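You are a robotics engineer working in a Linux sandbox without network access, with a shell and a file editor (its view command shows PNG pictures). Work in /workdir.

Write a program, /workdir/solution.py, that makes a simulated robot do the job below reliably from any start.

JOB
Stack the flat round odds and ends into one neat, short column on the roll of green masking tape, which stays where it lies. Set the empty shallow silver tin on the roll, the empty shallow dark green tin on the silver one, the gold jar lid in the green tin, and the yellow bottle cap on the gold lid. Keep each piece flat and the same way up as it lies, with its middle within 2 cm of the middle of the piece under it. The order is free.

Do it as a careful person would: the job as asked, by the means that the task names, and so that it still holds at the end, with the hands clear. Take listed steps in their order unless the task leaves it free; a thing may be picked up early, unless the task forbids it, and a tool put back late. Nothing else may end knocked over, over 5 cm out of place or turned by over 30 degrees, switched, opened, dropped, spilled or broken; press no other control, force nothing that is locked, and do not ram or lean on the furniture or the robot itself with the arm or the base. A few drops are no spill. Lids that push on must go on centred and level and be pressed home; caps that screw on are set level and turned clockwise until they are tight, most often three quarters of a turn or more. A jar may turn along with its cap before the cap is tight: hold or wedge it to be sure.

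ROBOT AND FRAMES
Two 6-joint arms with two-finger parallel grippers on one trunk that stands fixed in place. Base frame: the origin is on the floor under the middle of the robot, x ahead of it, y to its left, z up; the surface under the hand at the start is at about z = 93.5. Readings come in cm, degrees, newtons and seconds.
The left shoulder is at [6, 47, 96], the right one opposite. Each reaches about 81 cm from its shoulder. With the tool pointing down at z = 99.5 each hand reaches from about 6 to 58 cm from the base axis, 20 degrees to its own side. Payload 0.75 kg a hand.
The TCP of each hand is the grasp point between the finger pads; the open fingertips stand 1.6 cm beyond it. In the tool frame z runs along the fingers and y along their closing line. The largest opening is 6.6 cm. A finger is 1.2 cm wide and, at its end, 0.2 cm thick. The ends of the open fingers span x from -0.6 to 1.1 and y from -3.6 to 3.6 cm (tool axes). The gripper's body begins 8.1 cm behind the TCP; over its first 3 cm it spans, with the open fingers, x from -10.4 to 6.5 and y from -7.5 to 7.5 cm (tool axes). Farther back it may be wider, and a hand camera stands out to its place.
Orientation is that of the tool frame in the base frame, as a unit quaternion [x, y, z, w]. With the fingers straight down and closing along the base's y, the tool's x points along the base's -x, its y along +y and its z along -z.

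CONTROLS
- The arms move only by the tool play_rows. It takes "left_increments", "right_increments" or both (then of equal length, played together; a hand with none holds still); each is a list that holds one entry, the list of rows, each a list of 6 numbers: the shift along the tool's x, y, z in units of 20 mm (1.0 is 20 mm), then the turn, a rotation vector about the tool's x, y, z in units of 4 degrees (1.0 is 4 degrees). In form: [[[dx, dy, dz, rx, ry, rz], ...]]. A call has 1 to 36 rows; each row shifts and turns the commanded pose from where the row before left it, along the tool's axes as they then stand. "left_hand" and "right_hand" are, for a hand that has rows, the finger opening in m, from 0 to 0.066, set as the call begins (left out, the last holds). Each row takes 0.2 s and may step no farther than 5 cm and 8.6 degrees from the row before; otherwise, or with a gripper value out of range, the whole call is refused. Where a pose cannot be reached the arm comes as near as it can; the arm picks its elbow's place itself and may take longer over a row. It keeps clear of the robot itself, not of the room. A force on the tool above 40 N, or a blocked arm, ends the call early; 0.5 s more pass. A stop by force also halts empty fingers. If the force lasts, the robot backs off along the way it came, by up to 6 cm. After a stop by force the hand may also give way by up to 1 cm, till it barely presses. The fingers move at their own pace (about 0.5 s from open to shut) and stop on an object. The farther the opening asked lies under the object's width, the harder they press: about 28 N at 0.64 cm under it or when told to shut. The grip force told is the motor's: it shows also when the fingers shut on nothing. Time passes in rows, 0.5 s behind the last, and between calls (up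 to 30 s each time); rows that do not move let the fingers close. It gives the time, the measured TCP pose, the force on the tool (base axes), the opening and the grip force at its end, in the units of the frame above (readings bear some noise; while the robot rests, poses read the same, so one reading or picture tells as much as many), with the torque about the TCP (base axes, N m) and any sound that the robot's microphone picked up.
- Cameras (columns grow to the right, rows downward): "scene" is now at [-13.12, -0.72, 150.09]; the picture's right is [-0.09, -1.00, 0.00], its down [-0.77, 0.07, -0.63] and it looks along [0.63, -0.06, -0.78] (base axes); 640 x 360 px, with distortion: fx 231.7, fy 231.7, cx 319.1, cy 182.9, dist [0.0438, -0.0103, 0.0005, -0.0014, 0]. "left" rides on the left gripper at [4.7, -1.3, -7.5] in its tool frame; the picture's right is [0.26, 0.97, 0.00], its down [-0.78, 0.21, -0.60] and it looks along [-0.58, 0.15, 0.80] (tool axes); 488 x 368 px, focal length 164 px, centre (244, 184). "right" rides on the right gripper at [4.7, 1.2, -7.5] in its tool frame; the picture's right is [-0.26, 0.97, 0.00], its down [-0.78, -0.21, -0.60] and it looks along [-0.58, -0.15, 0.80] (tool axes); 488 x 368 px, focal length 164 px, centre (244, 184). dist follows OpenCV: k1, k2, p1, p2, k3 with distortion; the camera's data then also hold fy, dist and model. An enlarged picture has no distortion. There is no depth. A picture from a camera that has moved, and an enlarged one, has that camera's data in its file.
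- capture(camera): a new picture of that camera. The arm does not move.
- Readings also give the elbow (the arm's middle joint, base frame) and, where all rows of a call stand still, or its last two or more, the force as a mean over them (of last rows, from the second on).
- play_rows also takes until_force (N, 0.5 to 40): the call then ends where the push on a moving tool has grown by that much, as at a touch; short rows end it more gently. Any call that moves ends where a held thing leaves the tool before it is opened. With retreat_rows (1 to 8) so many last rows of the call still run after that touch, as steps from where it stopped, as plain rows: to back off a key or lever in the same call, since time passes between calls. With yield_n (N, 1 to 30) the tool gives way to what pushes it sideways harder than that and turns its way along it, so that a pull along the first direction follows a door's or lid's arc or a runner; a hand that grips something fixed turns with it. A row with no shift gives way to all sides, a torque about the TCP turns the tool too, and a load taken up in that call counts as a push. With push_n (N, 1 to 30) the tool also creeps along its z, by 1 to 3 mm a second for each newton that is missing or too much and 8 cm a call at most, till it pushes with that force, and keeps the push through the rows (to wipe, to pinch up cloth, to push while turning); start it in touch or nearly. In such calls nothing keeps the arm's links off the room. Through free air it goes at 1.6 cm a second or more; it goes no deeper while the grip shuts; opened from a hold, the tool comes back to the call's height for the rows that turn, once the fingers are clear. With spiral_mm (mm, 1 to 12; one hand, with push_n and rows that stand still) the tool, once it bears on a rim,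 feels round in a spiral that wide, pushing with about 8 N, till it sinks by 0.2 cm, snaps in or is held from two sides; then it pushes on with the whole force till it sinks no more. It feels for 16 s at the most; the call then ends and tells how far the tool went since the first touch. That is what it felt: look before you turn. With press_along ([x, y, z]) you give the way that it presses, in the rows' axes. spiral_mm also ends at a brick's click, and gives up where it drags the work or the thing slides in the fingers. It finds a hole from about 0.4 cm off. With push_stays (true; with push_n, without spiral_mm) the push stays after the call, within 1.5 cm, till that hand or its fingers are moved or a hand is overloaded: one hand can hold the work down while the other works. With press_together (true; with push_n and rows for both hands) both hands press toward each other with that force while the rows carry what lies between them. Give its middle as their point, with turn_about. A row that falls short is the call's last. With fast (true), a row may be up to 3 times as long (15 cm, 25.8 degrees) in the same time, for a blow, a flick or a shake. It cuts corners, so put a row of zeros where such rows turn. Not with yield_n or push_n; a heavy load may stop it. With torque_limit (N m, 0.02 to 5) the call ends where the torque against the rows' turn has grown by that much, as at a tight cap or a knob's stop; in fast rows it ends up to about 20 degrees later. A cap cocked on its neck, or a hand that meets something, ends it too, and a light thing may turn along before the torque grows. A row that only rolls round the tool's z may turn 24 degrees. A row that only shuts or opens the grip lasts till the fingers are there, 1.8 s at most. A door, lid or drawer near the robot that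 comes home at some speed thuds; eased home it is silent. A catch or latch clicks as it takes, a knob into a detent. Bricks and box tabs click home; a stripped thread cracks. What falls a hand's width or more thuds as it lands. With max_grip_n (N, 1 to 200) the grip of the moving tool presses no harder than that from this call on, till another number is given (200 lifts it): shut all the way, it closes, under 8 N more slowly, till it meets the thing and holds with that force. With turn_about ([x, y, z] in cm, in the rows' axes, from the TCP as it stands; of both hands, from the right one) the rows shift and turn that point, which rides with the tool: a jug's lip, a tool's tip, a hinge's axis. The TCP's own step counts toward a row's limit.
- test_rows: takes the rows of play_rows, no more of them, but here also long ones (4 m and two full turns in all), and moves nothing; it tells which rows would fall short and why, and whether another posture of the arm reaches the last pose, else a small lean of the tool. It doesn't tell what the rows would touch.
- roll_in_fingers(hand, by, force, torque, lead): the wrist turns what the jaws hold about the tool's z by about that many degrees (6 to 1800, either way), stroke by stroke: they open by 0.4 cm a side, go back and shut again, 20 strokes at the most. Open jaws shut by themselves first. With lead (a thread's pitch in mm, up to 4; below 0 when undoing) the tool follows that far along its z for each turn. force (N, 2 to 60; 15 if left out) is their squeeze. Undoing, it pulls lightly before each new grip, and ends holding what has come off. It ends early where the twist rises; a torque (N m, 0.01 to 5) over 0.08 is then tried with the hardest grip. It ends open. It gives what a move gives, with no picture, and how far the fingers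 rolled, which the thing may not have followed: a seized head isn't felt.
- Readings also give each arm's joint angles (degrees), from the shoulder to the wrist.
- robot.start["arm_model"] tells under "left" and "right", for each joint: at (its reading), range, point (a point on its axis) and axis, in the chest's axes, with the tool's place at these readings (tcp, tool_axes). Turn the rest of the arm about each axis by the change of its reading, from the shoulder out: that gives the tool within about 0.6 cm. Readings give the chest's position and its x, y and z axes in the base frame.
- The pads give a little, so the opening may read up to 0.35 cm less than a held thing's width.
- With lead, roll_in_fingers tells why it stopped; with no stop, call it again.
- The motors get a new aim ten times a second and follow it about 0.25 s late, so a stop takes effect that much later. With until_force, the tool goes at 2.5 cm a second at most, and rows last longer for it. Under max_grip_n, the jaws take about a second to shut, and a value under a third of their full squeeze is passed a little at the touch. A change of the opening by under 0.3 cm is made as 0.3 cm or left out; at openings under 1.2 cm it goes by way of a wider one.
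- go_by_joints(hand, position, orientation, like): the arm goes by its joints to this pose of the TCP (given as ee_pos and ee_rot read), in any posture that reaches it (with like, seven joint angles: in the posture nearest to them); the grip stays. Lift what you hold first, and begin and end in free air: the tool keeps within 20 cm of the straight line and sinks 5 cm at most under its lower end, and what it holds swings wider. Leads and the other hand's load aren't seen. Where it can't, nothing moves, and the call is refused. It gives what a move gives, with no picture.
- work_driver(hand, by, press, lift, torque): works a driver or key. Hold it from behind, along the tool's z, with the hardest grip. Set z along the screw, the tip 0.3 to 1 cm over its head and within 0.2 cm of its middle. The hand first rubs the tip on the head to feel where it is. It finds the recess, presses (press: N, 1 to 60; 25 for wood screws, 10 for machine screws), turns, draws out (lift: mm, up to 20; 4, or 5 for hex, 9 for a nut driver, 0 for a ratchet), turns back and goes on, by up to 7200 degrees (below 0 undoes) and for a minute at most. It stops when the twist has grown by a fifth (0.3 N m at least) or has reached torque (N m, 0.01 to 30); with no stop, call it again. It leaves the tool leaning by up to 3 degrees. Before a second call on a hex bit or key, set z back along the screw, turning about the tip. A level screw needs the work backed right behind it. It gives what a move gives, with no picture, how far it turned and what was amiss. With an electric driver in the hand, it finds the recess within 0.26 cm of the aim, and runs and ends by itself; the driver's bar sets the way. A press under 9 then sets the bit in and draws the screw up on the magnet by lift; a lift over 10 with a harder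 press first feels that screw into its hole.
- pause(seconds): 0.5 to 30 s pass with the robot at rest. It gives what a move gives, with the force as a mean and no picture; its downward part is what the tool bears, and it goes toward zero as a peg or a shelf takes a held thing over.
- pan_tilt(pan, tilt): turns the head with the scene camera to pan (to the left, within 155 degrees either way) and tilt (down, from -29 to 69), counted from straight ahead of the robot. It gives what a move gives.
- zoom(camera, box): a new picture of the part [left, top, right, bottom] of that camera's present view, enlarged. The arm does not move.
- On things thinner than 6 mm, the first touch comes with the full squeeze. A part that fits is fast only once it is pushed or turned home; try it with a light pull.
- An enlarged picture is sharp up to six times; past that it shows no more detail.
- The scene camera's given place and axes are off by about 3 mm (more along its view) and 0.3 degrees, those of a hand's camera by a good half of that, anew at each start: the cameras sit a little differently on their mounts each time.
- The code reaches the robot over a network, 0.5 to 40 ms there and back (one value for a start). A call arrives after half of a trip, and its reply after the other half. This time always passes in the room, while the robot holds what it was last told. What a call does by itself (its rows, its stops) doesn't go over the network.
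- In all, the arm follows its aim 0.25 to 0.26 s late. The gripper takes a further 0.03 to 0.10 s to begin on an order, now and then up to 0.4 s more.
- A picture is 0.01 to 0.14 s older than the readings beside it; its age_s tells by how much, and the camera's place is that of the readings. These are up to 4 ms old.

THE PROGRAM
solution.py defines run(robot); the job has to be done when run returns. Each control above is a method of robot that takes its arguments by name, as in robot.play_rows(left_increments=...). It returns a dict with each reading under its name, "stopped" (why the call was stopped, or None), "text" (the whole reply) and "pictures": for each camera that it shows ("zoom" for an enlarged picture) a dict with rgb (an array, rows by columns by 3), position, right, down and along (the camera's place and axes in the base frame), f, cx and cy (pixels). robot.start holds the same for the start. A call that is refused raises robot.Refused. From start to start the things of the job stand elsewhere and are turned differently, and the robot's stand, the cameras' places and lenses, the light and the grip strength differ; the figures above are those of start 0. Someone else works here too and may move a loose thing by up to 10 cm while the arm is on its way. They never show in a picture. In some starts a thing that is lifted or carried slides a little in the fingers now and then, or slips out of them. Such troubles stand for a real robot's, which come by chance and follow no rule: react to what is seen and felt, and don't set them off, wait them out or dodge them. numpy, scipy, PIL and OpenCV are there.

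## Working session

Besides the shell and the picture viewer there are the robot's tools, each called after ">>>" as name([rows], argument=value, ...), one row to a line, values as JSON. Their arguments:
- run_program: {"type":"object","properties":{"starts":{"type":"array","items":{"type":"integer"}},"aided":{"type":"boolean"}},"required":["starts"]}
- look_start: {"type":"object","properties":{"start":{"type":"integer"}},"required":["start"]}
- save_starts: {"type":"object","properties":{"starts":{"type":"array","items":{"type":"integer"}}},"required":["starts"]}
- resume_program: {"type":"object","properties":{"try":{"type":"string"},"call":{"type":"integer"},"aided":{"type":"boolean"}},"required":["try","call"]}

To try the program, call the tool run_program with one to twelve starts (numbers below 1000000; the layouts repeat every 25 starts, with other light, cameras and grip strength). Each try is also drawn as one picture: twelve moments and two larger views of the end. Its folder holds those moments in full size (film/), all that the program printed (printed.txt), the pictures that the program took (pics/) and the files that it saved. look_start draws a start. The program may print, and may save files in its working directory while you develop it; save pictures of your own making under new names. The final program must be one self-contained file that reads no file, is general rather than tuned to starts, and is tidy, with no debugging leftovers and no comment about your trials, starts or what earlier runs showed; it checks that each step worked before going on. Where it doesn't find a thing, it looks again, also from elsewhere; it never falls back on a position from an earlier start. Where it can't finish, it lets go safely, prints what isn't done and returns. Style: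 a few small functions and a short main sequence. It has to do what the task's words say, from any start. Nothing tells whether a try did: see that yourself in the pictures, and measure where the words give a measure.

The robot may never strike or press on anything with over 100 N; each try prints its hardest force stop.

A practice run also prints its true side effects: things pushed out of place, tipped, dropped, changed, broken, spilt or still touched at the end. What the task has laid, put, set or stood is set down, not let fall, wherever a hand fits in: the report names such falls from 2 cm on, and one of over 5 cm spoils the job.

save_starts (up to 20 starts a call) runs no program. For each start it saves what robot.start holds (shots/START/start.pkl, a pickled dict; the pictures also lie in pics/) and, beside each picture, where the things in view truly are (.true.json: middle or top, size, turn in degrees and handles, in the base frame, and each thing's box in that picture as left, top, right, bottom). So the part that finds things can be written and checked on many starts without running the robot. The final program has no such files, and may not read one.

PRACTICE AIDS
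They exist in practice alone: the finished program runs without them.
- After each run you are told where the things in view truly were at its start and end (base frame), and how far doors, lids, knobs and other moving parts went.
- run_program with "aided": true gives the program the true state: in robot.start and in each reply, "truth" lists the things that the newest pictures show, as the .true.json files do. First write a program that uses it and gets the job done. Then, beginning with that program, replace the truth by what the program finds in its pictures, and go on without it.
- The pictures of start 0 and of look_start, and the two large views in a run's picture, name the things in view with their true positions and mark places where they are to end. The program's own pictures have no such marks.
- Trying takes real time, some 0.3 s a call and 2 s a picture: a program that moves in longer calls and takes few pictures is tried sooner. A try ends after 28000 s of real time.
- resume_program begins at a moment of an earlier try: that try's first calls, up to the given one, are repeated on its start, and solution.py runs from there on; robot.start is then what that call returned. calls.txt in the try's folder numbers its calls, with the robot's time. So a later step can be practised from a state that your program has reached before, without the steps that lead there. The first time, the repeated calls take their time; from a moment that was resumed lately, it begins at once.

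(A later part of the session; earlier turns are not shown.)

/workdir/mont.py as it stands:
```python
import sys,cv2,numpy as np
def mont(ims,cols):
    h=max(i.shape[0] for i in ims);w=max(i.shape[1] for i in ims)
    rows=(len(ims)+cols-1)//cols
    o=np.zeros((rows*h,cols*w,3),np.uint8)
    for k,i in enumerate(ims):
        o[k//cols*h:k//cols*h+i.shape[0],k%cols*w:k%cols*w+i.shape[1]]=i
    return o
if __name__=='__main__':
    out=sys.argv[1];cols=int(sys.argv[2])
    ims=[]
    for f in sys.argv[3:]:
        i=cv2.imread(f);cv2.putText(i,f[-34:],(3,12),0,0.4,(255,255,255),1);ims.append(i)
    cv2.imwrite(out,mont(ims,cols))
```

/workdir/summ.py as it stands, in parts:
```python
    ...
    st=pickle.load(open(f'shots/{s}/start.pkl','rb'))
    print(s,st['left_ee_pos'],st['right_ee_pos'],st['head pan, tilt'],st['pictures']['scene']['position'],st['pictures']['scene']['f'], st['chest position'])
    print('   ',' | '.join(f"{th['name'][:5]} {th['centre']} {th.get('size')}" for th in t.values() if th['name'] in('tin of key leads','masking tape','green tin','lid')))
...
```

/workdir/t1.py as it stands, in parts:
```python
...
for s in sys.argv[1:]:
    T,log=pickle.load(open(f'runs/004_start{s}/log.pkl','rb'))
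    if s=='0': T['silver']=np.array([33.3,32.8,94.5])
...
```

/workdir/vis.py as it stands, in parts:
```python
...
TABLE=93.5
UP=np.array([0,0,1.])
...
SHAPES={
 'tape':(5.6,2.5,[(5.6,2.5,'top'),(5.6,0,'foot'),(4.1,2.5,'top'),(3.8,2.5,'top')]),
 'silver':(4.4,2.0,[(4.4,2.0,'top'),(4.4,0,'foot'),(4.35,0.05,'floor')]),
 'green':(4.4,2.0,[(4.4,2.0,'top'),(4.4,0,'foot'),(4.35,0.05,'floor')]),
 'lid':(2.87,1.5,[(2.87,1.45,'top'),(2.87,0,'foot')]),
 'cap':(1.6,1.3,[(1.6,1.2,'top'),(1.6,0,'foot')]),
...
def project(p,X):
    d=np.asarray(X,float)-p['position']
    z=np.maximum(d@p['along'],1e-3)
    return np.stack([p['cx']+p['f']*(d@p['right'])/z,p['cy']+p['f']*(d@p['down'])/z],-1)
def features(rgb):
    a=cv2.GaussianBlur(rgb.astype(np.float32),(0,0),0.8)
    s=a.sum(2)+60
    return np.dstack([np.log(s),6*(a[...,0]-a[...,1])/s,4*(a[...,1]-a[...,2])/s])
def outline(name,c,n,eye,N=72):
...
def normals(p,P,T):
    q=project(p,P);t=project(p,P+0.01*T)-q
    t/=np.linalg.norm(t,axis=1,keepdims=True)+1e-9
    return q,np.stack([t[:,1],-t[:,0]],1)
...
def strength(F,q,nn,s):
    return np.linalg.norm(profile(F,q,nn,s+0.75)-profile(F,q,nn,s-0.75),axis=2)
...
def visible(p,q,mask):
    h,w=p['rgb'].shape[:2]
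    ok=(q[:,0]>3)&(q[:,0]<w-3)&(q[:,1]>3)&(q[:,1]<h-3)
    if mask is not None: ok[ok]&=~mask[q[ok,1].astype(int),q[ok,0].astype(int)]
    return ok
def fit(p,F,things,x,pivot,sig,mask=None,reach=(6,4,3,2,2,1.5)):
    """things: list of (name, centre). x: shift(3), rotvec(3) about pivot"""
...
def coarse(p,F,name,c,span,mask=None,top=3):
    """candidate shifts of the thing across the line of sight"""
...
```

```bash
cd /workdir; cat > t4.py <<'E'
import pickle,numpy as np
from vis import *
np.set_printoptions(precision=2,suppress=True,linewidth=200)
EDGES=np.array([[(0.83,0.16,1.8),(1.55,1.6,-1.6)],[(-0.25,0.04,1.7),(-2.1,0.55,-3.8)],[(0.0,0.0,1.87),(0.7,0.03,1.94)]])
def fpts(half):
    P=[];T=[]
    for s in(-1,1):
        for (a,b),n in zip(EDGES,(20,24,5)):
            m=lambda X:np.array([X[0],s*(X[1]+half),X[2]])
            P.append(np.linspace(m(a),m(b),n));T.append(np.tile((m(b)-m(a))/np.linalg.norm(b-a),(n,1)))
    return np.vstack(P),np.vstack(T)
def cal(p,h,r):
    R=Rot.from_quat(r[h+'_ee_rot']);t=np.array(r[h+'_ee_pos'])
    cam=dict(p,position=R.inv().apply(p['position']-t),**{k:R.inv().apply(p[k]) for k in('right','down','along')})
    F=features(p['rgb']);P,T=fpts(r[h+'_grip_width']/2);x=np.zeros(3)
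    for w in (9,6,4,3,2,2):
        q,nn=normals(cam,P+x,T);s=np.arange(-w,w+.01,.25);g=strength(F,q,nn,s)
        k=(g*np.exp(-.5*(s/w)**2)).argmax(1);off=s[k];wt=g.max(1);wt=wt/(wt+.3)
        J=np.stack([((project(cam,P+x+d*1e-3)-q)*nn).sum(1)/1e-3 for d in np.eye(3)],1)
        dx=np.zeros(3)
        for it in range(4):
            W=wt/(1+((off-J@dx)/(.3*w))**2);dx=np.linalg.solve(J.T@(J*W[:,None])+np.eye(3)/.3**2,J.T@(W*off)-x/.3**2)
        x+=dx
    return cam['position'],cam['position']-x,np.median(abs(off-J@dx))
if __name__=='__main__':
  for h in('left','right'):
    A=[]
    for s in range(40):
        st=pickle.load(open(f'shots/{s}/start.pkl','rb'));g,t,e=cal(st['pictures'][h],h,st);A.append([*g,*t,e])
    A=np.array(A);print(h,A.mean(0),A.std(0),np.corrcoef(A[:,:6].T)[[0,1,2],[3,4,5]]);print(A[:6])
  T,log=pickle.load(open('runs/005_start4/log.pkl','rb'))
  for e in log[:16]:
    if e[2]['f']<170: print(e[0],e[1],cal(e[2],e[1],e[3]))
E
python3 t4.py
```

```text
left [ 4.71 -1.24 -7.49  4.73 -1.27 -7.29  0.22] [0.09 0.12 0.02 0.14 0.13 0.2  0.07] [-0.1   0.04 -0.22]
[[ 4.67 -1.14 -7.5   4.83 -1.31 -7.36  0.23]
 [ 4.61 -1.33 -7.51  4.92 -1.25 -7.2   0.24]
 [ 4.68 -1.39 -7.47  4.72 -1.22 -7.15  0.25]
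 [ 4.76 -1.42 -7.46  4.66 -1.13 -7.58  0.24]
 [ 4.64 -1.08 -7.48  4.75 -1.2  -7.49  0.28]
 [ 4.61 -1.13 -7.5   4.55 -1.51 -7.45  0.24]]
right [ 4.72  1.24 -7.6   4.73  1.22 -7.22  0.22] [0.09 0.1  0.01 0.14 0.09 0.14 0.07] [-0.01  0.08 -0.21]
[[ 4.81  1.16 -7.6   4.56  1.13 -7.18  0.25]
 [ 4.73  1.36 -7.59  4.88  1.36 -7.43  0.25]
 [ 4.67  1.4  -7.61  4.91  1.29 -7.08  0.02]
 [ 4.6   1.38 -7.6   4.78  1.22 -7.28  0.24]
 [ 4.82  1.11 -7.58  4.66  1.25 -7.32  0.24]
 [ 4.85  1.21 -7.62  4.95  1.14 -7.24  0.23]]
silver left (array([ 4.84, -1.09, -7.57]), array([ 4.75, -1.19, -7.52]), np.float64(0.20928029435832715))
lid left (array([ 4.83, -1.1 , -7.59]), array([ 4.75, -1.21, -7.52]), np.float64(0.22675160267569722))
green right (array([ 4.76,  1.25, -7.67]), array([ 4.67,  1.24, -7.35]), np.float64(0.2183063468623722))
cap right (array([ 4.76,  1.26, -7.71]), array([ 4.67,  1.23, -7.36]), np.float64(0.22524690127966493))
fingers left (array([ 4.74, -1.06, -7.45]), array([ 4.75, -1.18, -7.48]), np.float64(0.2233276159038397))
fingers left (array([ 4.73, -1.07, -7.46]), array([ 4.74, -1.2 , -7.46]), np.float64(0.01674314377777122))
fingers left (array([ 4.76, -1.08, -7.44]), array([ 4.75, -1.19, -7.49]), np.float64(0.020400293130819414))
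fingers left (array([ 4.75, -1.07, -7.45]), array([ 4.76, -1.19, -7.4 ]), np.float64(0.3237865522011153))
fingers right (array([ 4.89,  1.22, -7.53]), array([ 4.66,  1.24, -7.34]), np.float64(0.23407764090907385))
fingers right (array([ 4.87,  1.21, -7.53]), array([ 4.65,  1.24, -7.31]), np.float64(0.21463627472255373))
fingers right (array([ 4.86,  1.22, -7.54]), array([ 4.62,  1.23, -7.29]), np.float64(0.23380671753459753))
fingers right (array([ 4.86,  1.21, -7.54]), array([ 4.78,  1.26, -7.54]), np.float64(0.2811397884312637))
```

```bash
cd /workdir; cat > t5.py <<'E'
import pickle,sys
import vis
from vis import *
from t4 import cal
from mont import mont
from scipy.optimize import least_squares
np.set_printoptions(precision=2,suppress=True,linewidth=200)
HULL=[np.array([(-.15,0,1.6),(.8,0,1.6),(.8,.2,1.6),(-.15,.2,1.6),(1.95,2.5,-3.9),(1.95,.55,-3.9),(-2.3,.6,-5),(-2.3,2.8,-5)]),
      np.array([(x,y,z) for x,z in[(1.95,-3.9),(2.6,-4.7),(2.65,-5.4),(1.9,-6),(1.9,-7),(-1.9,-5.6),(-1.9,-7)] for y in(.7,2.9)])]
def fmask(p,h,half,campos):
    sg=-1 if h=='left' else 1
    cam=dict(p,position=campos,right=np.array([-sg*.256,.967,0]),down=np.array([-.776,-sg*.206,-.596]),along=np.array([-.576,-sg*.153,.803]))
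    m=np.zeros(p['rgb'].shape[:2],np.uint8)
    for s in(-1,1):
        for H in HULL:
            cv2.fillConvexPoly(m,cv2.convexHull(project(cam,(H+[0,half,0])*[1,s,1]).astype(np.int32)),1)
    return cv2.dilate(m,np.ones((7,7)))>0
SHAPES['tape']=(5.6,2.5,[(5.6,2.5,'top'),(5.6,0,'foot'),(4.12,2.5,'top'),(3.82,2.5,'top')])
SHAPES['silver']=(4.4,2.0,[(4.35,2.0,'top'),(4.4,0.1,'foot'),(4.3,0.2,'floor')])
SHAPES['green']=(4.4,2.0,[(4.4,2.0,'top'),(4.4,0.1,'foot'),(4.3,0.2,'floor')])
D=[]
for s in ['0','4','11','21']:
    T,log=pickle.load(open(f'runs/004_start{s}/log.pkl','rb'))
    if s=='0': T['silver']=np.array([33.3,32.8,94.5])
    st=pickle.load(open(f'shots/{s}/start.pkl','rb'))
    cp={h:cal(st['pictures'][h],h,st)[1]-[.02,0,.29] for h in('left','right')}
    C={k:np.array([v[0],v[1],TABLE]) for k,v in T.items()}
    for e in log[2:]:
        h,n,pitch,hz,p,r=e
        if s=='0' and n=='silver': continue
        D.append(dict(s=s,h=h,n=n,pitch=pitch,hz=hz,p=p,C=C,F=features(p['rgb']),mask=fmask(p,h,3.3,cp[h]),cp=cp[h]))
sig=np.array([2,2,2,.1,.1,.1])
for d in D:
    p,F,C,n,mask=d['p'],d['F'],d['C'],d['n'],d['mask'];c=C[n]
    cands=[fit(p,F,[(n,c)],[*x,0,0,0],c,sig,mask) for x in coarse(p,F,n,c,30,mask)]
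    x=max(cands,key=lambda t:t[1])[0]
    b=max((fit(p,F,list(C.items()),[*x[:3],a,b_,yw],c,sig,mask,reach=(8,6,4,3,2,1.5)) for yw in(-.05,0,.05) for a in(-.035,.035) for b_ in(0,.06)),key=lambda t:t[1])
    d['x'],d['sc']=b[:2]
for it in range(4):
    keys=[(nm,k,j) for nm in SHAPES for k in range(len(SHAPES[nm][2])) for j in(0,1)]
    A=np.zeros((len(keys),len(keys)));B=np.zeros(len(keys))
    for d in D:
        p,F,C,n,mask=d['p'],d['F'],d['C'],d['n'],d['mask'];c=C[n]
        d['x'],d['sc'],_=fit(p,F,list(C.items()),d['x'],c,sig,mask,reach=(3,2,2,1.5))
        x=d['x'];Rm=Rot.from_rotvec(x[3:]);nv=Rm.apply(UP);Js=[];Ks=[];Os=[];Ws=[]
        for nm,cc in C.items():
            b=c+Rm.apply(cc-c)+x[:3];P,T,K=outline(nm,b,nv,p['position']);q,nn=normals(p,P,T)
            ok=visible(p,q,mask)&((P-p['position'])@p['along']>1)&(K<9)
            if ok.sum()<5: continue
            P,q,nn,K=P[ok],q[ok],nn[ok],K[ok];s=np.arange(-2,2.01,.25);g=strength(F,q,nn,s)
            peak=np.zeros_like(g);peak[:,1:-1]=(g[:,1:-1]>=g[:,:-2])&(g[:,1:-1]>g[:,2:])
            sc=peak*g/(g+.15)*np.exp(-.5*(s/2)**2);off=s[sc.argmax(1)];wt=sc.max(1)/(1+(off/1)**2)
            der=lambda dP:((project(p,P+dP*1e-3)-q)*nn).sum(1)/1e-3
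            J=np.stack([der(e) for e in np.eye(3)]+[der(np.cross(e,P-c)) for e in np.eye(3)],1)
            rad=P-b;rad-=np.outer(rad@nv,nv);rad/=np.linalg.norm(rad,axis=1,keepdims=True)
            KK=np.zeros((len(P),len(keys)));dr,dh=der(rad),der(nv)
            for i,k in enumerate(K): KK[i,keys.index((nm,k,0))]=dr[i];KK[i,keys.index((nm,k,1))]=dh[i]
            Js.append(J);Ks.append(KK);Os.append(off);Ws.append(wt)
        if d['sc']<.36: continue
        w=np.sqrt(np.concatenate(Ws))[:,None];J=np.vstack(Js)*w;KK=np.vstack(Ks)*w;o=np.concatenate(Os)*w[:,0]
        Pj=np.linalg.solve(J.T@J+np.diag(1/sig**2),J.T)
        Kr=KK-J@(Pj@KK);A+=Kr.T@Kr;B+=Kr.T@(o-J@(Pj@o))
    pr=np.array([1e7 if (k==0 and j==1 and nm in('tape','green')) else 300 for nm,k,j in keys])
    dd=np.linalg.solve(A+np.diag(pr),B)
    for (nm,k,j),v in zip(keys,dd):
        r=list(SHAPES[nm][2][k]);r[j]=round(float(r[j]+v),3);SHAPES[nm][2][k]=tuple(r)
    print(np.mean([d['sc'] for d in D]))
for k,v in SHAPES.items(): print(k,v)
for d in D:
    p,F,C,n,mask=d['p'],d['F'],d['C'],d['n'],d['mask'];c=C[n]
    x=d['x'];x1=fit(p,F,[(n,c)],x,c,sig,mask,reach=(3,2,2,2,1.5,1.5))
    d['x1']=x1[0]
for n in SHAPES:
    for pitch in(0,35):
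        E=np.array([(d['x1']-d['x'])[:5]*[1,1,1,57,57] for d in D if d['n']==n and d['pitch']==pitch])
        if len(E): print(n,pitch,'single-multi rms',np.sqrt((E**2).mean(0)),'mean',E.mean(0))
pickle.dump((D,SHAPES),open('D.pkl','wb'))
E
time python3 t5.py
```

```text
0.46713001986091246
0.5233327494319097
0.5399815242509735
0.546741319362099
tape (5.6, 2.5, [(5.589, 2.5, 'top'), (5.576, 0.152, 'foot'), (4.157, 2.535, 'top'), (3.762, 2.491, 'top')])
silver (4.4, 2.0, [(4.301, 2.05, 'top'), (4.325, 0.17, 'foot'), (4.294, 0.397, 'floor')])
green (4.4, 2.0, [(4.292, 2.0, 'top'), (4.307, 0.24, 'foot'), (4.236, 0.443, 'floor')])
lid (2.87, 1.5, [(2.838, 1.523, 'top'), (2.897, 0.2, 'foot')])
cap (1.6, 1.3, [(1.529, 1.257, 'top'), (1.536, 0.06, 'foot')])
tape 35 single-multi rms [0.01 0.01 0.01 0.14 0.14] mean [ 0.   -0.   -0.    0.02 -0.08]
silver 0 single-multi rms [0.03 0.01 0.04 1.25 0.39] mean [-0.02 -0.01  0.02  0.62  0.28]
silver 35 single-multi rms [0.03 0.01 0.02 0.23 0.31] mean [-0.02 -0.   -0.   -0.17  0.05]
green 0 single-multi rms [0.04 0.02 0.05 0.36 1.1 ] mean [-0.01 -0.   -0.    0.16 -0.77]
green 35 single-multi rms [0.07 0.02 0.05 0.27 0.52] mean [-0.07 -0.01  0.04 -0.03  0.35]
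lid 0 single-multi rms [0.03 0.01 0.08 0.59 1.02] mean [-0.02 -0.    0.06 -0.38  0.92]
lid 35 single-multi rms [0.03 0.02 0.03 0.34 0.67] mean [-0.03  0.02  0.02 -0.27  0.65]
cap 0 single-multi rms [0.01 0.04 0.07 2.84 1.31] mean [-0.   -0.02 -0.04 -2.3   0.84]
cap 35 single-multi rms [0.08 0.08 0.1  2.31 2.72] mean [-0.06 -0.    0.08  0.03  1.34]
real	0m19.290s
user	0m18.639s
sys	0m0.765s
```

```bash
cd /workdir; cat > t6.py <<'E'
import pickle,json,numpy as np,cv2
np.set_printoptions(precision=2,suppress=True,linewidth=200)
def proj(p,X):
    M=np.array([p['right'],p['down'],p['along']]);Y=(np.atleast_2d(X)-p['position'])@M.T
    q,_=cv2.projectPoints(Y,np.zeros(3),np.zeros(3),np.array([[p['f'],0,p['cx']],[0,p['fy'],p['cy']],[0,0,1]]),p['dist']);return q.reshape(-1,2)
def col(p,X):
    q=proj(p,X).astype(int);q=q[(q[:,0]>=0)&(q[:,0]<640)&(q[:,1]>=0)&(q[:,1]<360)];return np.median(p['rgb'][q[:,1],q[:,0]],0)
a=np.linspace(0,6.28,24,endpoint=False);ring=np.c_[np.cos(a),np.sin(a),0*a]
S={}
for s in range(40):
    p=pickle.load(open(f'shots/{s}/start.pkl','rb'))['pictures']['scene']
    for t in json.load(open(f'shots/{s}/pics/000_scene.true.json'))['things']:
        n={'tin of key leads':'silver','masking tape':'tape','green tin':'green'}.get(t['name'])
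        if t['name']=='lid': n='lid' if t['size'][0]>4 else 'cap'
        if not n: continue
        c=np.array([*t['centre'][:2],t['foot_top_z'][1]]);R=t['size'][0]/2
        k=col(p,c+ring*(4.9 if n=='tape' else R*.5));b=col(p,c*[1,1,0]+[0,0,93.5]+ring*(R+3))
        l=np.log((k+8)/(b+8));S.setdefault(n,[]).append([l.mean(),l[0]-l[1],l[1]-l[2],s]);lb=np.log(b+8);S.setdefault('table',[]).append([lb.mean(),lb[0]-lb[1],lb[1]-lb[2],s])
for n,A in S.items():
    A=np.array(A);print(n,len(A));print(np.percentile(A[:,:3],[0,5,10,50,90,95,100],axis=0).T)
E
python3 t6.py; python3 mont.py view/a.png 2 runs/004_start{0,4,11,21}/pics/005_zoom.png;  python3 mont.py view/b.png 4 runs/004_start0/pics/0{10,14,20,24}_left.png
```

```text
silver 40
[[-0.49 -0.45 -0.44 -0.38 -0.28 -0.23 -0.13]
 [-0.16 -0.14 -0.14 -0.12 -0.11 -0.1  -0.08]
 [-0.16 -0.15 -0.13 -0.11 -0.09 -0.08 -0.06]]
table 200
[[3.42 4.71 4.77 4.9  5.14 5.18 5.49]
 [0.02 0.1  0.12 0.17 0.23 0.24 0.26]
 [0.12 0.17 0.19 0.26 0.31 0.32 0.35]]
tape 40
[[-0.53 -0.5  -0.49 -0.45 -0.36 -0.35 -0.25]
 [-0.7  -0.67 -0.65 -0.6  -0.51 -0.48 -0.39]
 [ 0.19  0.23  0.24  0.28  0.31  0.32  0.33]]
green 40
[[-1.57 -0.85 -0.84 -0.75 -0.67 -0.61  0.55]
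 [-0.48 -0.47 -0.45 -0.43 -0.38 -0.28 -0.15]
 [-0.09 -0.08 -0.07 -0.05 -0.03 -0.02  0.11]]
lid 40
[[-0.66 -0.62 -0.59 -0.48 -0.38 -0.31 -0.29]
 [ 0.05  0.05  0.06  0.08  0.09  0.1   0.1 ]
 [ 0.55  0.57  0.58  0.6   0.64  0.66  0.73]]
cap 40
[[-0.93 -0.15 -0.1  -0.02  0.05  0.06  0.08]
 [-0.13 -0.09 -0.04  0.04  0.06  0.06  0.08]
 [ 0.48  0.61  0.65  0.94  1.12  1.15  1.52]][ WARN:0@0.015] global loadsave.cpp:275 findDecoder imread_('runs/004_start4/pics/005_zoom.png'): can't open/read file: check file path/integrity
Traceback (most recent call last):
  File "/workdir/mont.py", line 14, in <module>
    cv2.imwrite(out,mont(ims,cols))
                    ~~~~^^^^^^^^^^
  File "/workdir/mont.py", line 3, in mont
    h=max(i.shape[0] for i in ims);w=max(i.shape[1] for i in ims)
  File "/workdir/mont.py", line 3, in <genexpr>
    h=max(i.shape[0] for i in ims);w=max(i.shape[1] for i in ims)
          ^^^^^^^
AttributeError: 'NoneType' object has no attribute 'shape'
[ WARN:0@0.006] global loadsave.cpp:275 findDecoder imread_('runs/004_start0/pics/010_left.png'): can't open/read file: check file path/integrity
Traceback (most recent call last):
  File "/workdir/mont.py", line 14, in <module>
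    cv2.imwrite(out,mont(ims,cols))
                    ~~~~^^^^^^^^^^
  File "/workdir/mont.py", line 3, in mont
    h=max(i.shape[0] for i in ims);w=max(i.shape[1] for i in ims)
  File "/workdir/mont.py", line 3, in <genexpr>
    h=max(i.shape[0] for i in ims);w=max(i.shape[1] for i in ims)
          ^^^^^^^
AttributeError: 'NoneType' object has no attribute 'shape'
```

View /workdir/view/a.png

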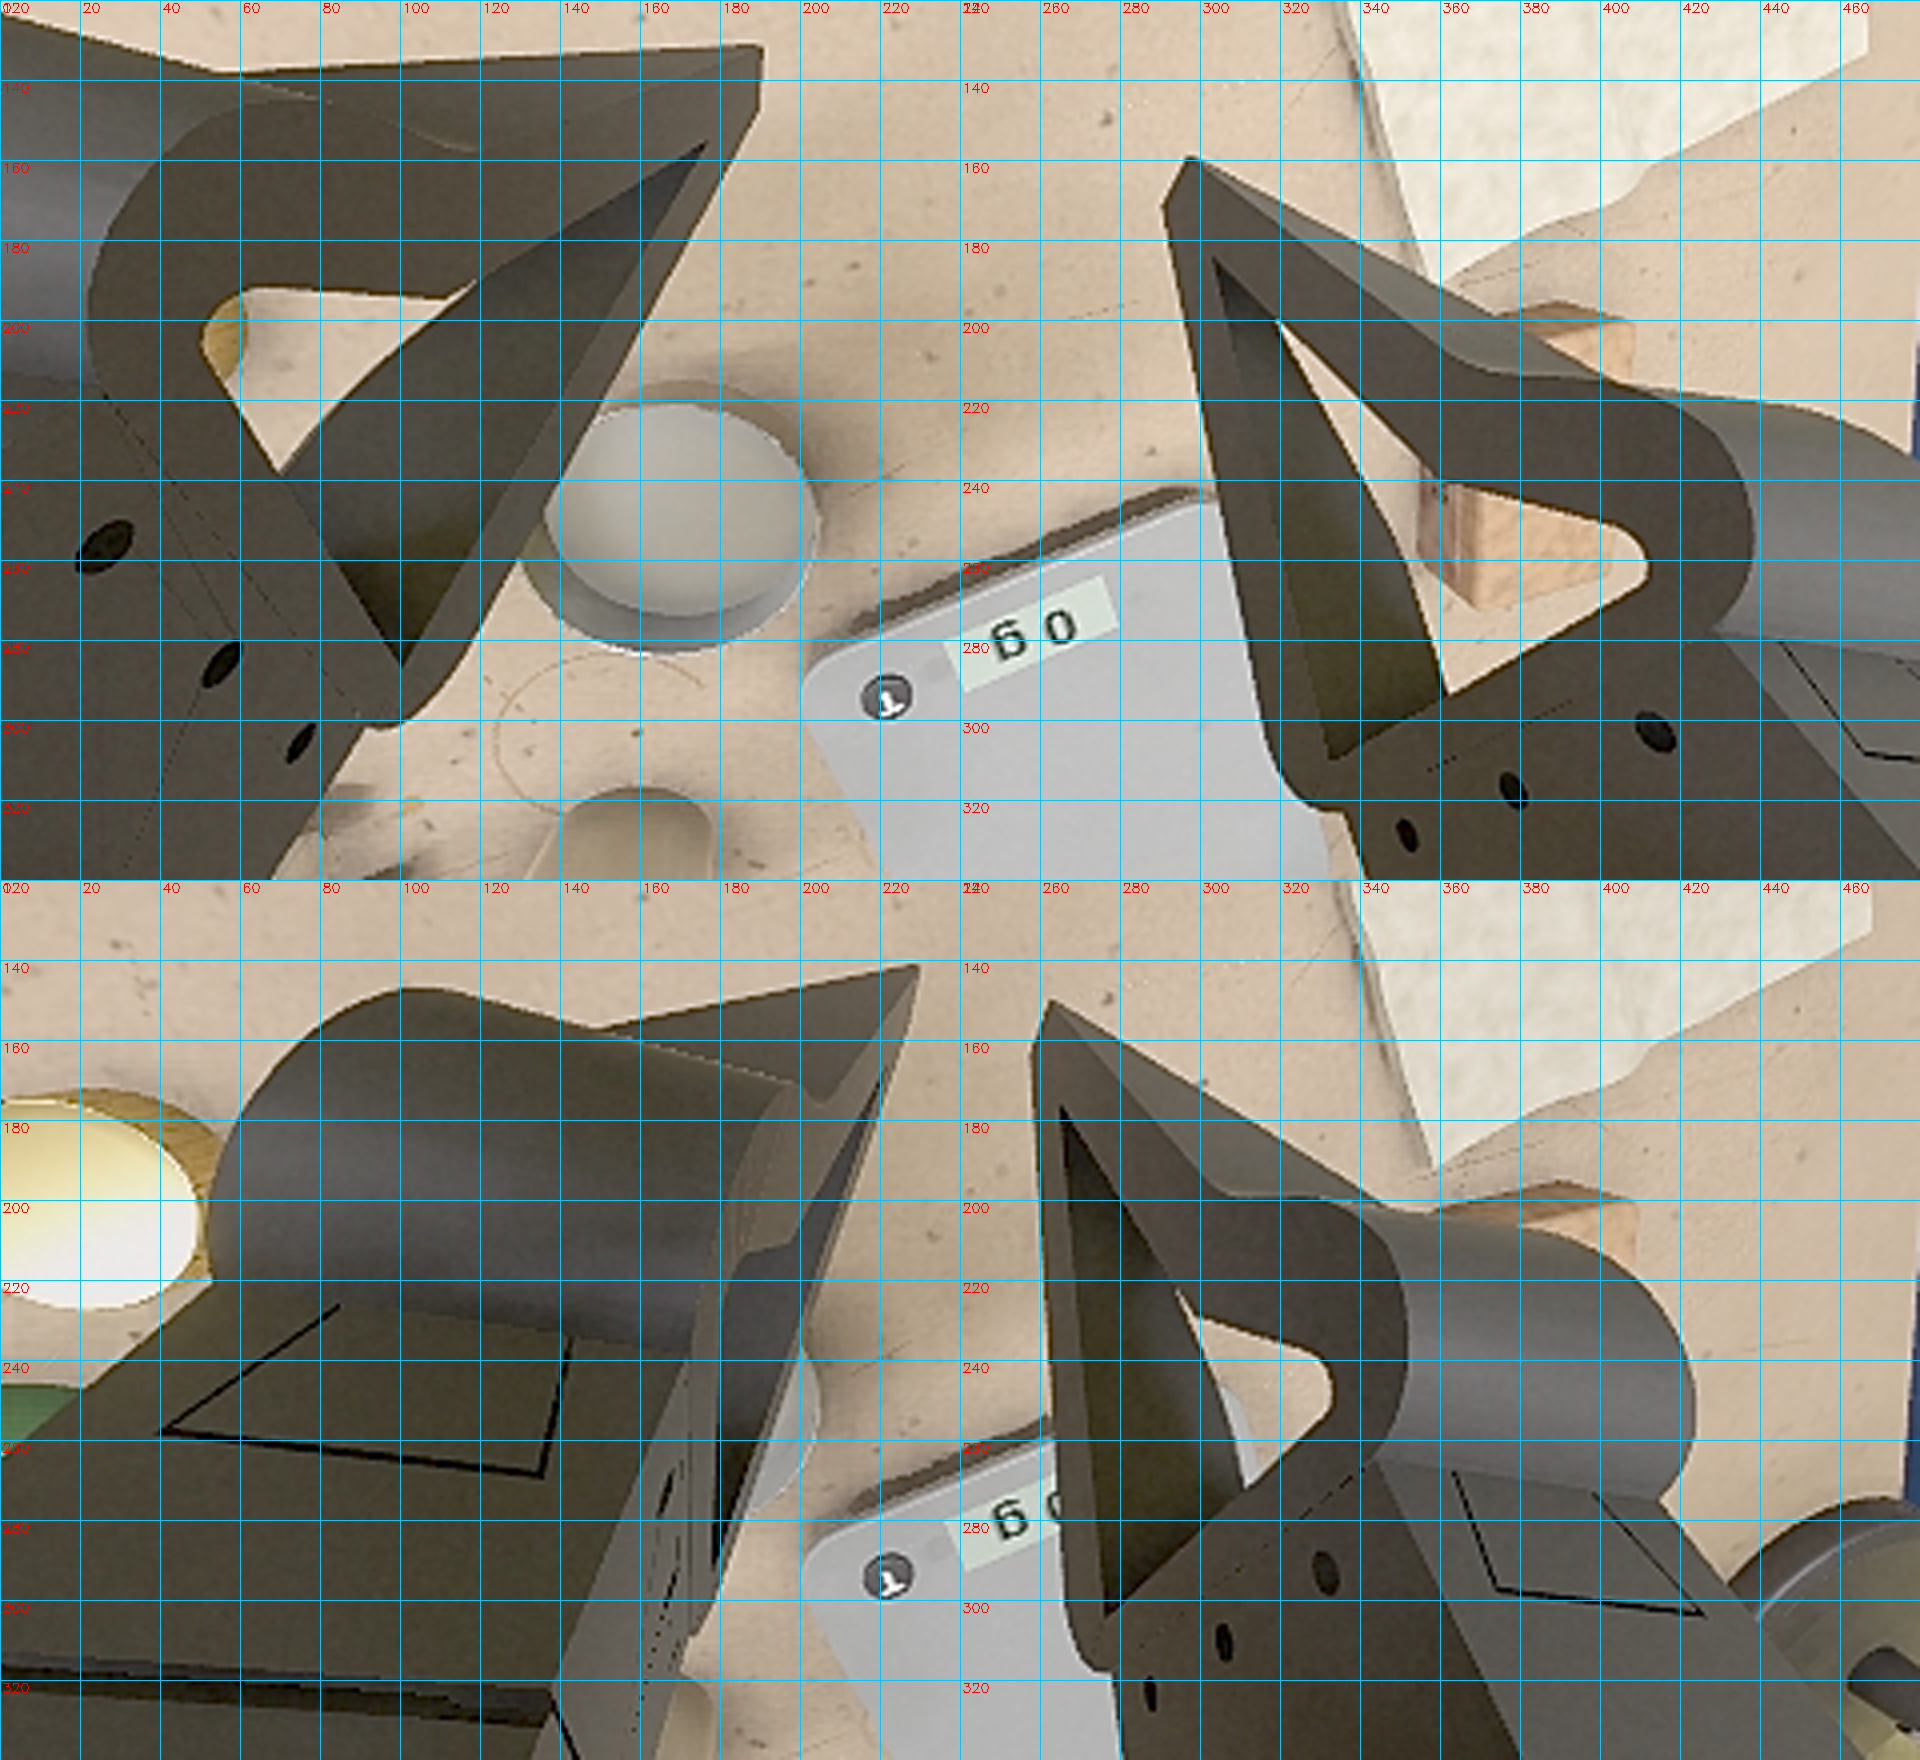

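View /workdir/view/b.png

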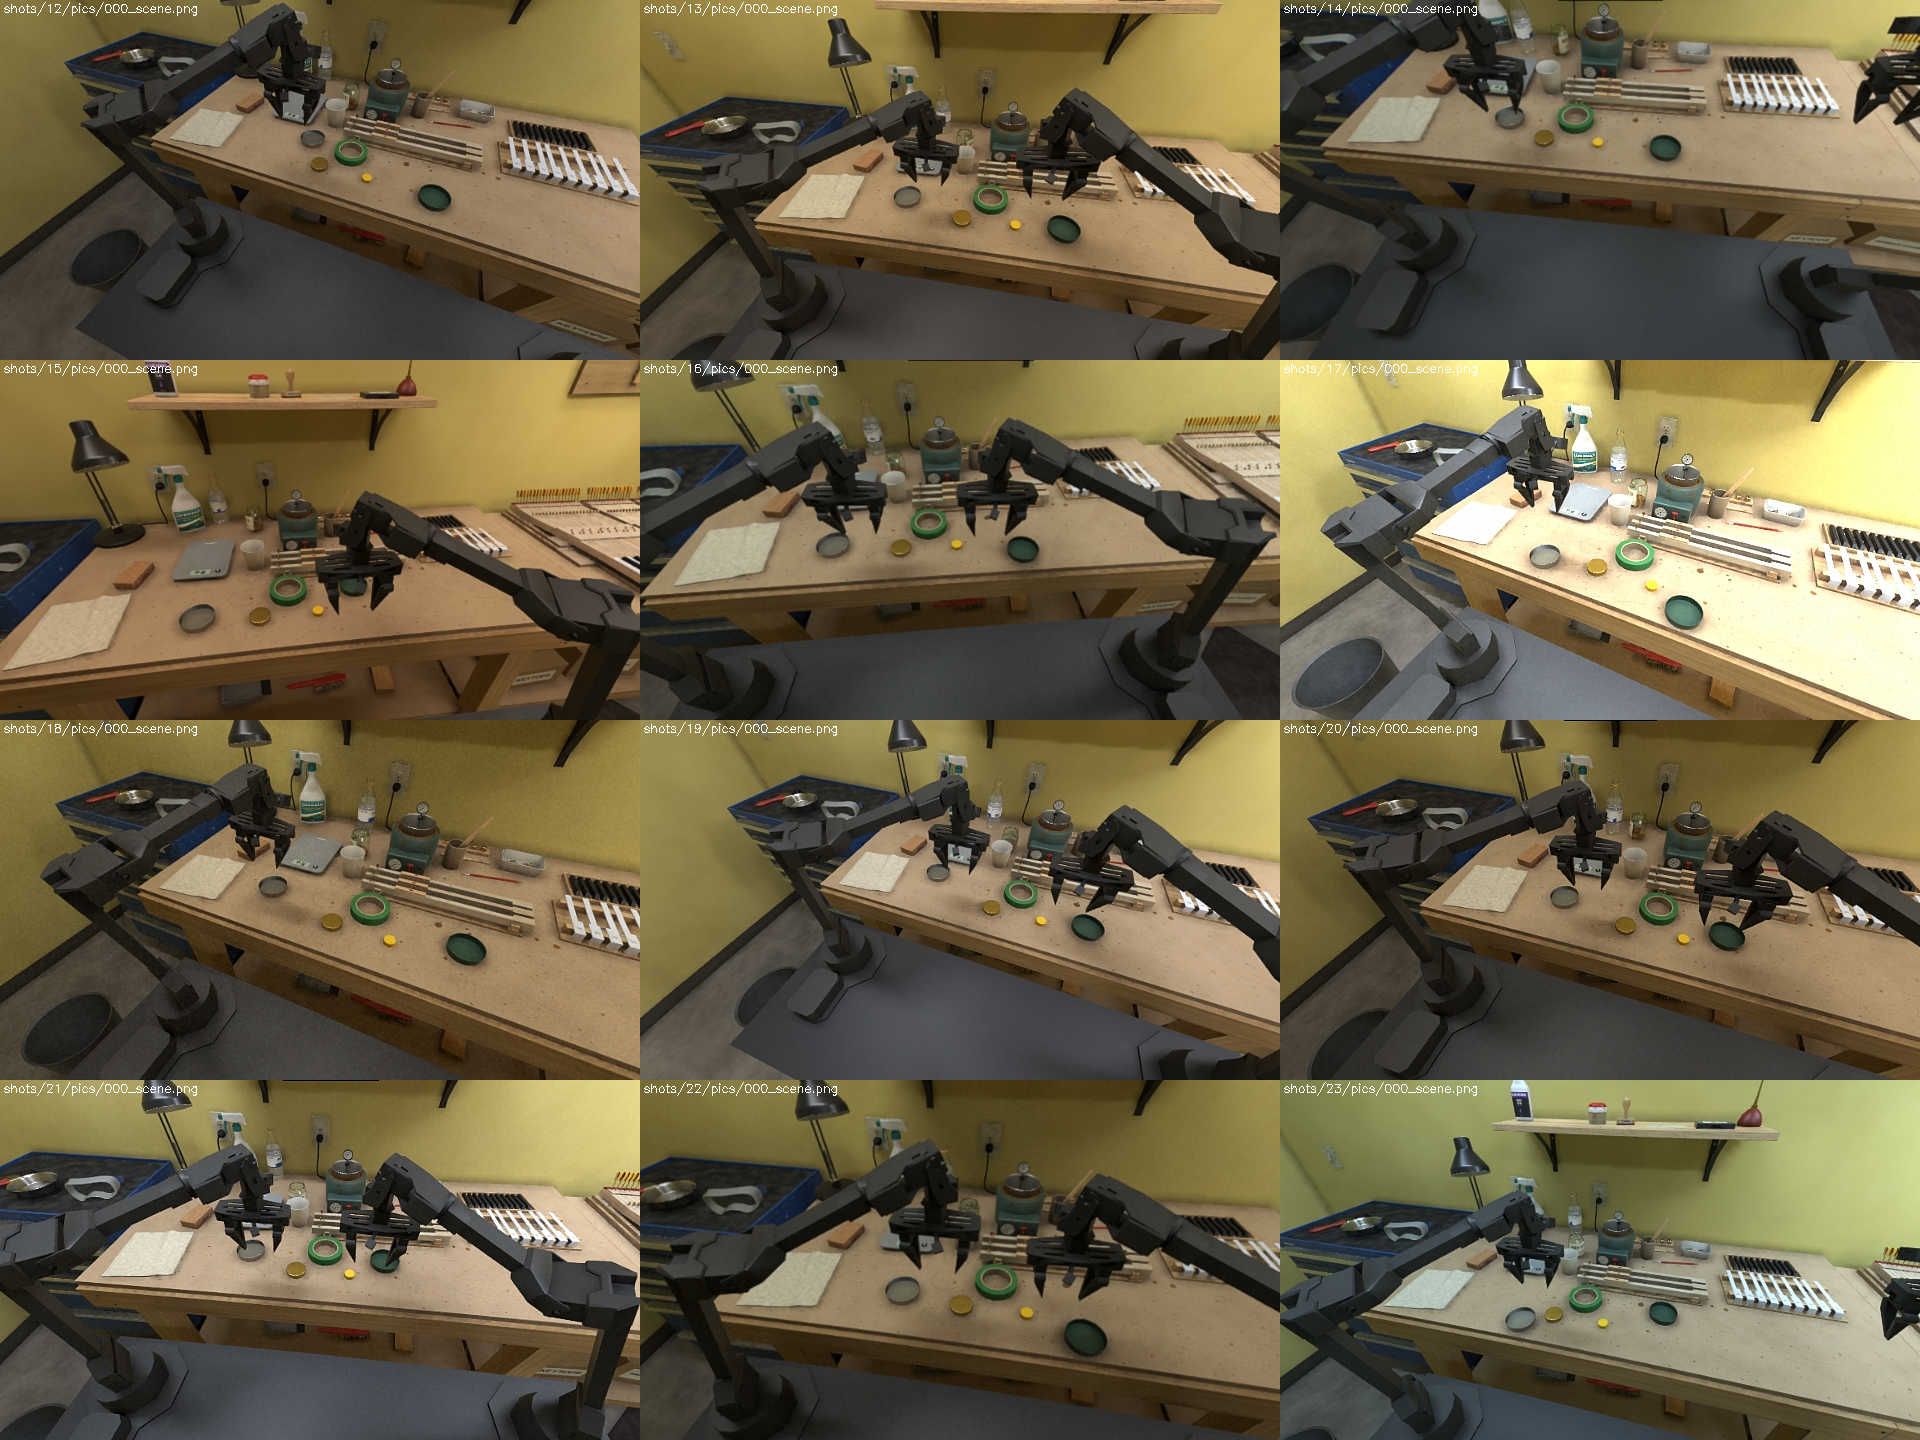

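```bash
cd /workdir; cat > core.py <<'E'
"""Stack the silver tin, the green tin, the jar lid and the bottle cap on the roll of tape.

The head camera finds the pieces and checks the column. The hand cameras fit the pieces' rims to
tell where a hand truly is and how a piece sits in its fingers. Lengths are in cm; a pose is a
4 x 4 matrix, and a piece's pose has its origin in the middle of its foot and z along its axis.
"""
from collections import namedtuple

import cv2
import numpy as np
from scipy.spatial.transform import Rotation

TABLE = 93.5
UP = np.array([0.0, 0.0, 1.0])

# deck: height of the face that closes the piece; seat: height at which the next piece rests;
# rings: (radius, height) of its visible edges; tint and spread: its colour against the bench's;
# opening, squeeze and tips: finger gap, grip force and fingertip height for taking it.
Kind = namedtuple("Kind", "radius height deck seat rings tint spread opening squeeze tips")
KINDS = {
    "tape": Kind(5.55, 2.5, 2.5, 2.5, [(5.59, 2.5), (4.16, 2.52), (3.76, 2.51), (5.58, 0.15)],
                 (-0.45, -0.60, 0.28), (0.35, 0.20, 0.14), None, None, None),
    "silver tin": Kind(4.30, 2.0, 0.4, 2.0, [(4.30, 2.03), (4.27, 0.42), (4.33, 0.17)],
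                       (-0.38, -0.13, -0.12), (0.35, 0.07, 0.08), 3.0, 200, 0.75),
    "green tin": Kind(4.30, 2.0, 0.4, 0.4, [(4.30, 2.0), (4.25, 0.43), (4.31, 0.22)],
                      (-0.85, -0.43, -0.05), (0.45, 0.15, 0.14), 3.0, 200, 0.75),
    "jar lid": Kind(2.84, 1.5, 1.5, 1.5, [(2.84, 1.52), (2.89, 0.18)],
                    (-0.48, 0.08, 0.62), (0.35, 0.10, 0.25), 6.6, 15, 0.5),
    "bottle cap": Kind(1.52, 1.25, 1.25, None, [(1.53, 1.26), (1.54, 0.06)],
                       (-0.05, 0.02, 1.00), (0.30, 0.14, 0.45), 5.5, 12, 0.35),
}
COLUMN = list(KINDS)
TINS = ("silver tin", "green tin")

# One finger in tool axes, y counted outward from its face at the tip.
FINGER_EDGES = np.array([[(0.81, 0.16, 1.51), (1.53, 1.6, -1.89)],
                         [(-0.27, 0.04, 1.41), (-2.12, 0.55, -4.09)],
                         [(-0.02, 0.0, 1.58), (0.68, 0.03, 1.65)]])
FINGER_BLADE = np.array([(-0.15, 0, 1.6), (0.8, 0, 1.6), (0.8, 0.2, 1.6), (-0.15, 0.2, 1.6),
                         (1.95, 2.5, -3.9), (1.95, 0.55, -3.9), (-2.3, 0.6, -5), (-2.3, 2.8, -5)])
FINGER_ROOT = np.array([(x, y, z) for y in (0.7, 2.9) for x, z in
                        [(1.95, -3.9), (2.6, -4.7), (2.65, -5.4), (1.9, -7), (-1.9, -5.6), (-1.9, -7)]])
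PINCH = np.array([0.33, 0.0, 1.3])
TIP_CORNER = np.array([0.8, 0.0, 1.6])

MAP_X, MAP_Y, MAP_STEP = (15.0, 70.0), (-65.0, 65.0), 0.2
SEEN = 0.3          # least edge agreement of a piece that counts as seen
NEAT = 1.0          # largest offset accepted between two pieces of the column
FLAT = 5.0          # largest tilt accepted, degrees


class Retry(Exception):
    """A step did not work; the scene has to be looked at again."""


# ---------------------------------------------------------------- geometry

def pose_of(position, rotation=np.eye(3)):
    pose = np.eye(4)
    pose[:3, :3], pose[:3, 3] = rotation, position
    return pose


def apply(pose, points):
    return points @ pose[:3, :3].T + pose[:3, 3]


def unit(vectors):
    return vectors / (np.linalg.norm(vectors, axis=-1, keepdims=True) + 1e-12)


def raised(pose, height):
    return pose_of(height * UP) @ pose


def motion(step, pivot):
    """The rigid motion of a shift step[:3] and a turn step[3:] about the pivot."""
    turn = Rotation.from_rotvec(step[3:]).as_matrix()
    return pose_of(pivot + step[:3] - turn @ pivot, turn)


def tool_axes(yaw, pitch):
    """Fingers down, then tilted by pitch toward the heading yaw (degrees)."""
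    return Rotation.from_euler("ZY", [yaw, 180 - pitch], degrees=True).as_matrix()


def tilt(pose):
    return np.degrees(np.arccos(np.clip(pose[2, 2], -1, 1)))


def offset(a, b):
    return np.linalg.norm(a[:2, 3] - b[:2, 3])


def circle(count):
    angles = np.arange(count) * 2 * np.pi / count
    return np.column_stack([np.cos(angles), np.sin(angles), np.zeros(count)])


def both_fingers(points, opening):
    return [(points + [0, opening / 2, 0]) * [1, side, 1] for side in (-1, 1)]


def hidden_by(name, pose, points, eye):
    """Which points the piece's wall or deck hides from the eye."""
    kind, inverse = KINDS[name], np.linalg.inv(pose)
    start = apply(inverse, points)
    ray = unit(apply(inverse, eye) - start)
    a = (ray[:, :2] ** 2).sum(1) + 1e-9
    b = (start[:, :2] * ray[:, :2]).sum(1)
    square = b * b - a * ((start[:, :2] ** 2).sum(1) - kind.radius ** 2)
    run = (kind.deck - start[:, 2]) / (ray[:, 2] + 1e-9)
    hidden = (run > 0.05) & (np.linalg.norm(start[:, :2] + run[:, None] * ray[:, :2], axis=1) < kind.radius)
    for sign, least in ((-1, 0.3), (1, 0.0)):
        run = (-b + sign * np.sqrt(np.abs(square))) / a
        height = start[:, 2] + run * ray[:, 2]
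        hidden |= (square > 0) & (run > least) & (height > 0) & (height < kind.height - 0.03)
    return hidden


# ---------------------------------------------------------------- fitting outlines to a picture

def camera_pose(picture):
    return pose_of(picture["position"], np.column_stack([picture[k] for k in ("right", "down", "along")]))


class View:
    """A picture with its camera's pose and its edge maps."""

    def __init__(self, picture):
        self.rgb, self.focal = picture["rgb"], picture["f"]
        self.centre = np.array([picture["cx"], picture["cy"]])
        self.pose = camera_pose(picture)
        self.mask = np.zeros(self.rgb.shape[:2], np.uint8)
        smooth = cv2.GaussianBlur(self.rgb.astype(np.float32), (0, 0), 0.8)
        red, green, blue = cv2.split(smooth)
        total = red + green + blue + 60
        self.shades = np.dstack([np.log(total), 6 * (red - green) / total, 4 * (green - blue) / total])
        soft = cv2.GaussianBlur(self.shades, (0, 0), 1.0)
        gx, gy = cv2.Sobel(soft, cv2.CV_32F, 1, 0) / 8, cv2.Sobel(soft, cv2.CV_32F, 0, 1) / 8
        xx, xy, yy = (gx * gx).sum(2), (gx * gy).sum(2), (gy * gy).sum(2)
        self.grain = np.dstack([xx - yy, 2 * xy]) / (xx + yy + 0.025 ** 2)[..., None]

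    def project(self, points):
        local = (points - self.pose[:3, 3]) @ self.pose[:3, :3]
        return self.centre + self.focal * local[..., :2] / np.maximum(local[..., 2:], 0.01)

    def normals(self, points, tangents):
        along = unit(self.project(points + 0.01 * tangents) - self.project(points))
        return np.stack([along[..., 1], -along[..., 0]], -1)

    def shows(self, points):
        pixels = self.project(points)
        inside = ((pixels > 3) & (pixels < np.array(self.mask.shape[::-1]) - 3)).all(1)
        inside[inside] = self.mask[tuple(pixels[inside].astype(int).T[::-1])] == 0
        return inside

    def outline(self, things, blockers):
        """Points and tangents of those edges of the things that no blocker hides."""
        eye, points, tangents = self.pose[:3, 3], [], []
        for name, pose in things.items():
            kind, local_eye = KINDS[name], apply(np.linalg.inv(pose), eye)
            scale = self.focal / np.linalg.norm(local_eye)
            for radius, height in kind.rings:
                spokes = circle(int(np.clip(1.5 * radius * scale, 16, 90)))
                points.append(apply(pose, radius * spokes + height * UP))
                tangents.append(np.cross(UP, spokes) @ pose[:3, :3].T)
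            ratio = kind.radius / (np.linalg.norm(local_eye[:2]) + 1e-9)
            for sign in (-1, 1) if ratio < 0.8 else ():
                angle = np.arctan2(local_eye[1], local_eye[0]) + sign * np.arccos(ratio)
                flank = (kind.radius + 0.03) * np.array([np.cos(angle), np.sin(angle), 0])
                points.append(apply(pose, flank + np.outer([0.3, 0.5, 0.7], kind.height * UP)))
                tangents.append(np.tile(pose[:3, 2], (3, 1)))
        points, tangents = np.vstack(points), np.vstack(tangents)
        keep = self.shows(points)
        for name, pose in {**blockers, **things}.items():
            keep &= ~hidden_by(name, pose, points, eye)
        return points[keep], tangents[keep]

    def nearest_edges(self, points, tangents, reach):
        """For each point, how many pixels off the best edge within reach lies, and its weight."""
        steps = np.arange(-reach - 0.75, reach + 0.76, 0.25)
        profile = sample(self.shades, self.project(points)[:, None]
                         + steps[:, None] * self.normals(points, tangents)[:, None])
        contrast, steps = np.linalg.norm(profile[:, 6:] - profile[:, :-6], axis=2), steps[3:-3]
        peaks = (contrast[:, 1:-1] >= contrast[:, :-2]) & (contrast[:, 1:-1] > contrast[:, 2:])
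        contrast, steps = contrast[:, 1:-1], steps[1:-1]
        weight = peaks * contrast / (contrast + 0.1) * np.exp(-0.5 * (steps / reach) ** 2)
        return steps[weight.argmax(1)], weight.max(1)

    def support(self, points, tangents):
        """For each point, 0 to 1 for how well an edge of the right direction passes through it."""
        if len(points) == 0:
            return np.zeros(0)
        miss, weight = self.nearest_edges(points, tangents, 2.0)
        aligned = alignment(self.grain, self.project(points)[None], self.normals(points, tangents)[None])[0]
        return np.sqrt(weight * np.clip(aligned, 0, 1)) * np.exp(-0.5 * miss ** 2)

    def agreement(self, name, pose, blockers):
        """Mean support of a piece's outline, lowered where only little of it is in view."""
        support = self.support(*self.outline({name: pose}, blockers))
        return support.sum() / max(len(support), 15)


def sample(image, pixels):
    grid = (pixels - 0.5).astype(np.float32)
    return cv2.remap(image, grid[..., 0], grid[..., 1], cv2.INTER_LINEAR)


def alignment(grain, pixels, normals):
    values, nx, ny = sample(grain, pixels), normals[..., 0], normals[..., 1]
    return values[..., 0] * (nx * nx - ny * ny) + values[..., 1] * 2 * nx * ny


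def refine(view, edges, step, pivot, sigma):
    """Pull the outline edges(motion) onto the picture's edges; gives its support and the step."""
    for reach in (5, 4, 3, 2, 2, 1.5):
        points, tangents = edges(motion(step, pivot))
        if len(points) < 10:
            return 0.0, step
        miss, weight = view.nearest_edges(points, tangents, reach)
        pixels, normals = view.project(points), view.normals(points, tangents)
        nudges = [*np.eye(3), *(np.cross(axis, points - pivot - step[:3]) for axis in np.eye(3))]
        slopes = np.column_stack([((view.project(points + 1e-3 * nudge) - pixels) * normals).sum(1) / 1e-3
                                  for nudge in nudges])
        change = np.zeros(6)
        for _ in range(4):
            trust = weight / (1 + ((miss - slopes @ change) / (0.35 * reach)) ** 2)
            change = np.linalg.solve(slopes.T @ (slopes * trust[:, None]) + np.diag(sigma ** -2),
                                     slopes.T @ (trust * miss) - step / sigma ** 2)
        step = step + change
    return view.support(*edges(motion(step, pivot))).sum() - 0.5 * ((step / sigma) ** 2).sum(), step


def search(view, edges, pivot, shift, turn):
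    """The rigid motion, of about shift cm and turn degrees, that lays edges(motion) on the picture."""
    sigma = np.concatenate([np.broadcast_to(shift, 3), np.radians(np.broadcast_to(turn, 3))]) + 1e-4
    points, tangents = edges(np.eye(4))
    if len(points) < 10:
        return np.eye(4)
    stride = 1 + len(points) // 200
    points, normals = points[::stride], view.normals(points, tangents)[::stride]
    random, seeds = np.random.default_rng(0), np.zeros((1, 6))
    grain = view.grain * (view.mask == 0)[..., None]
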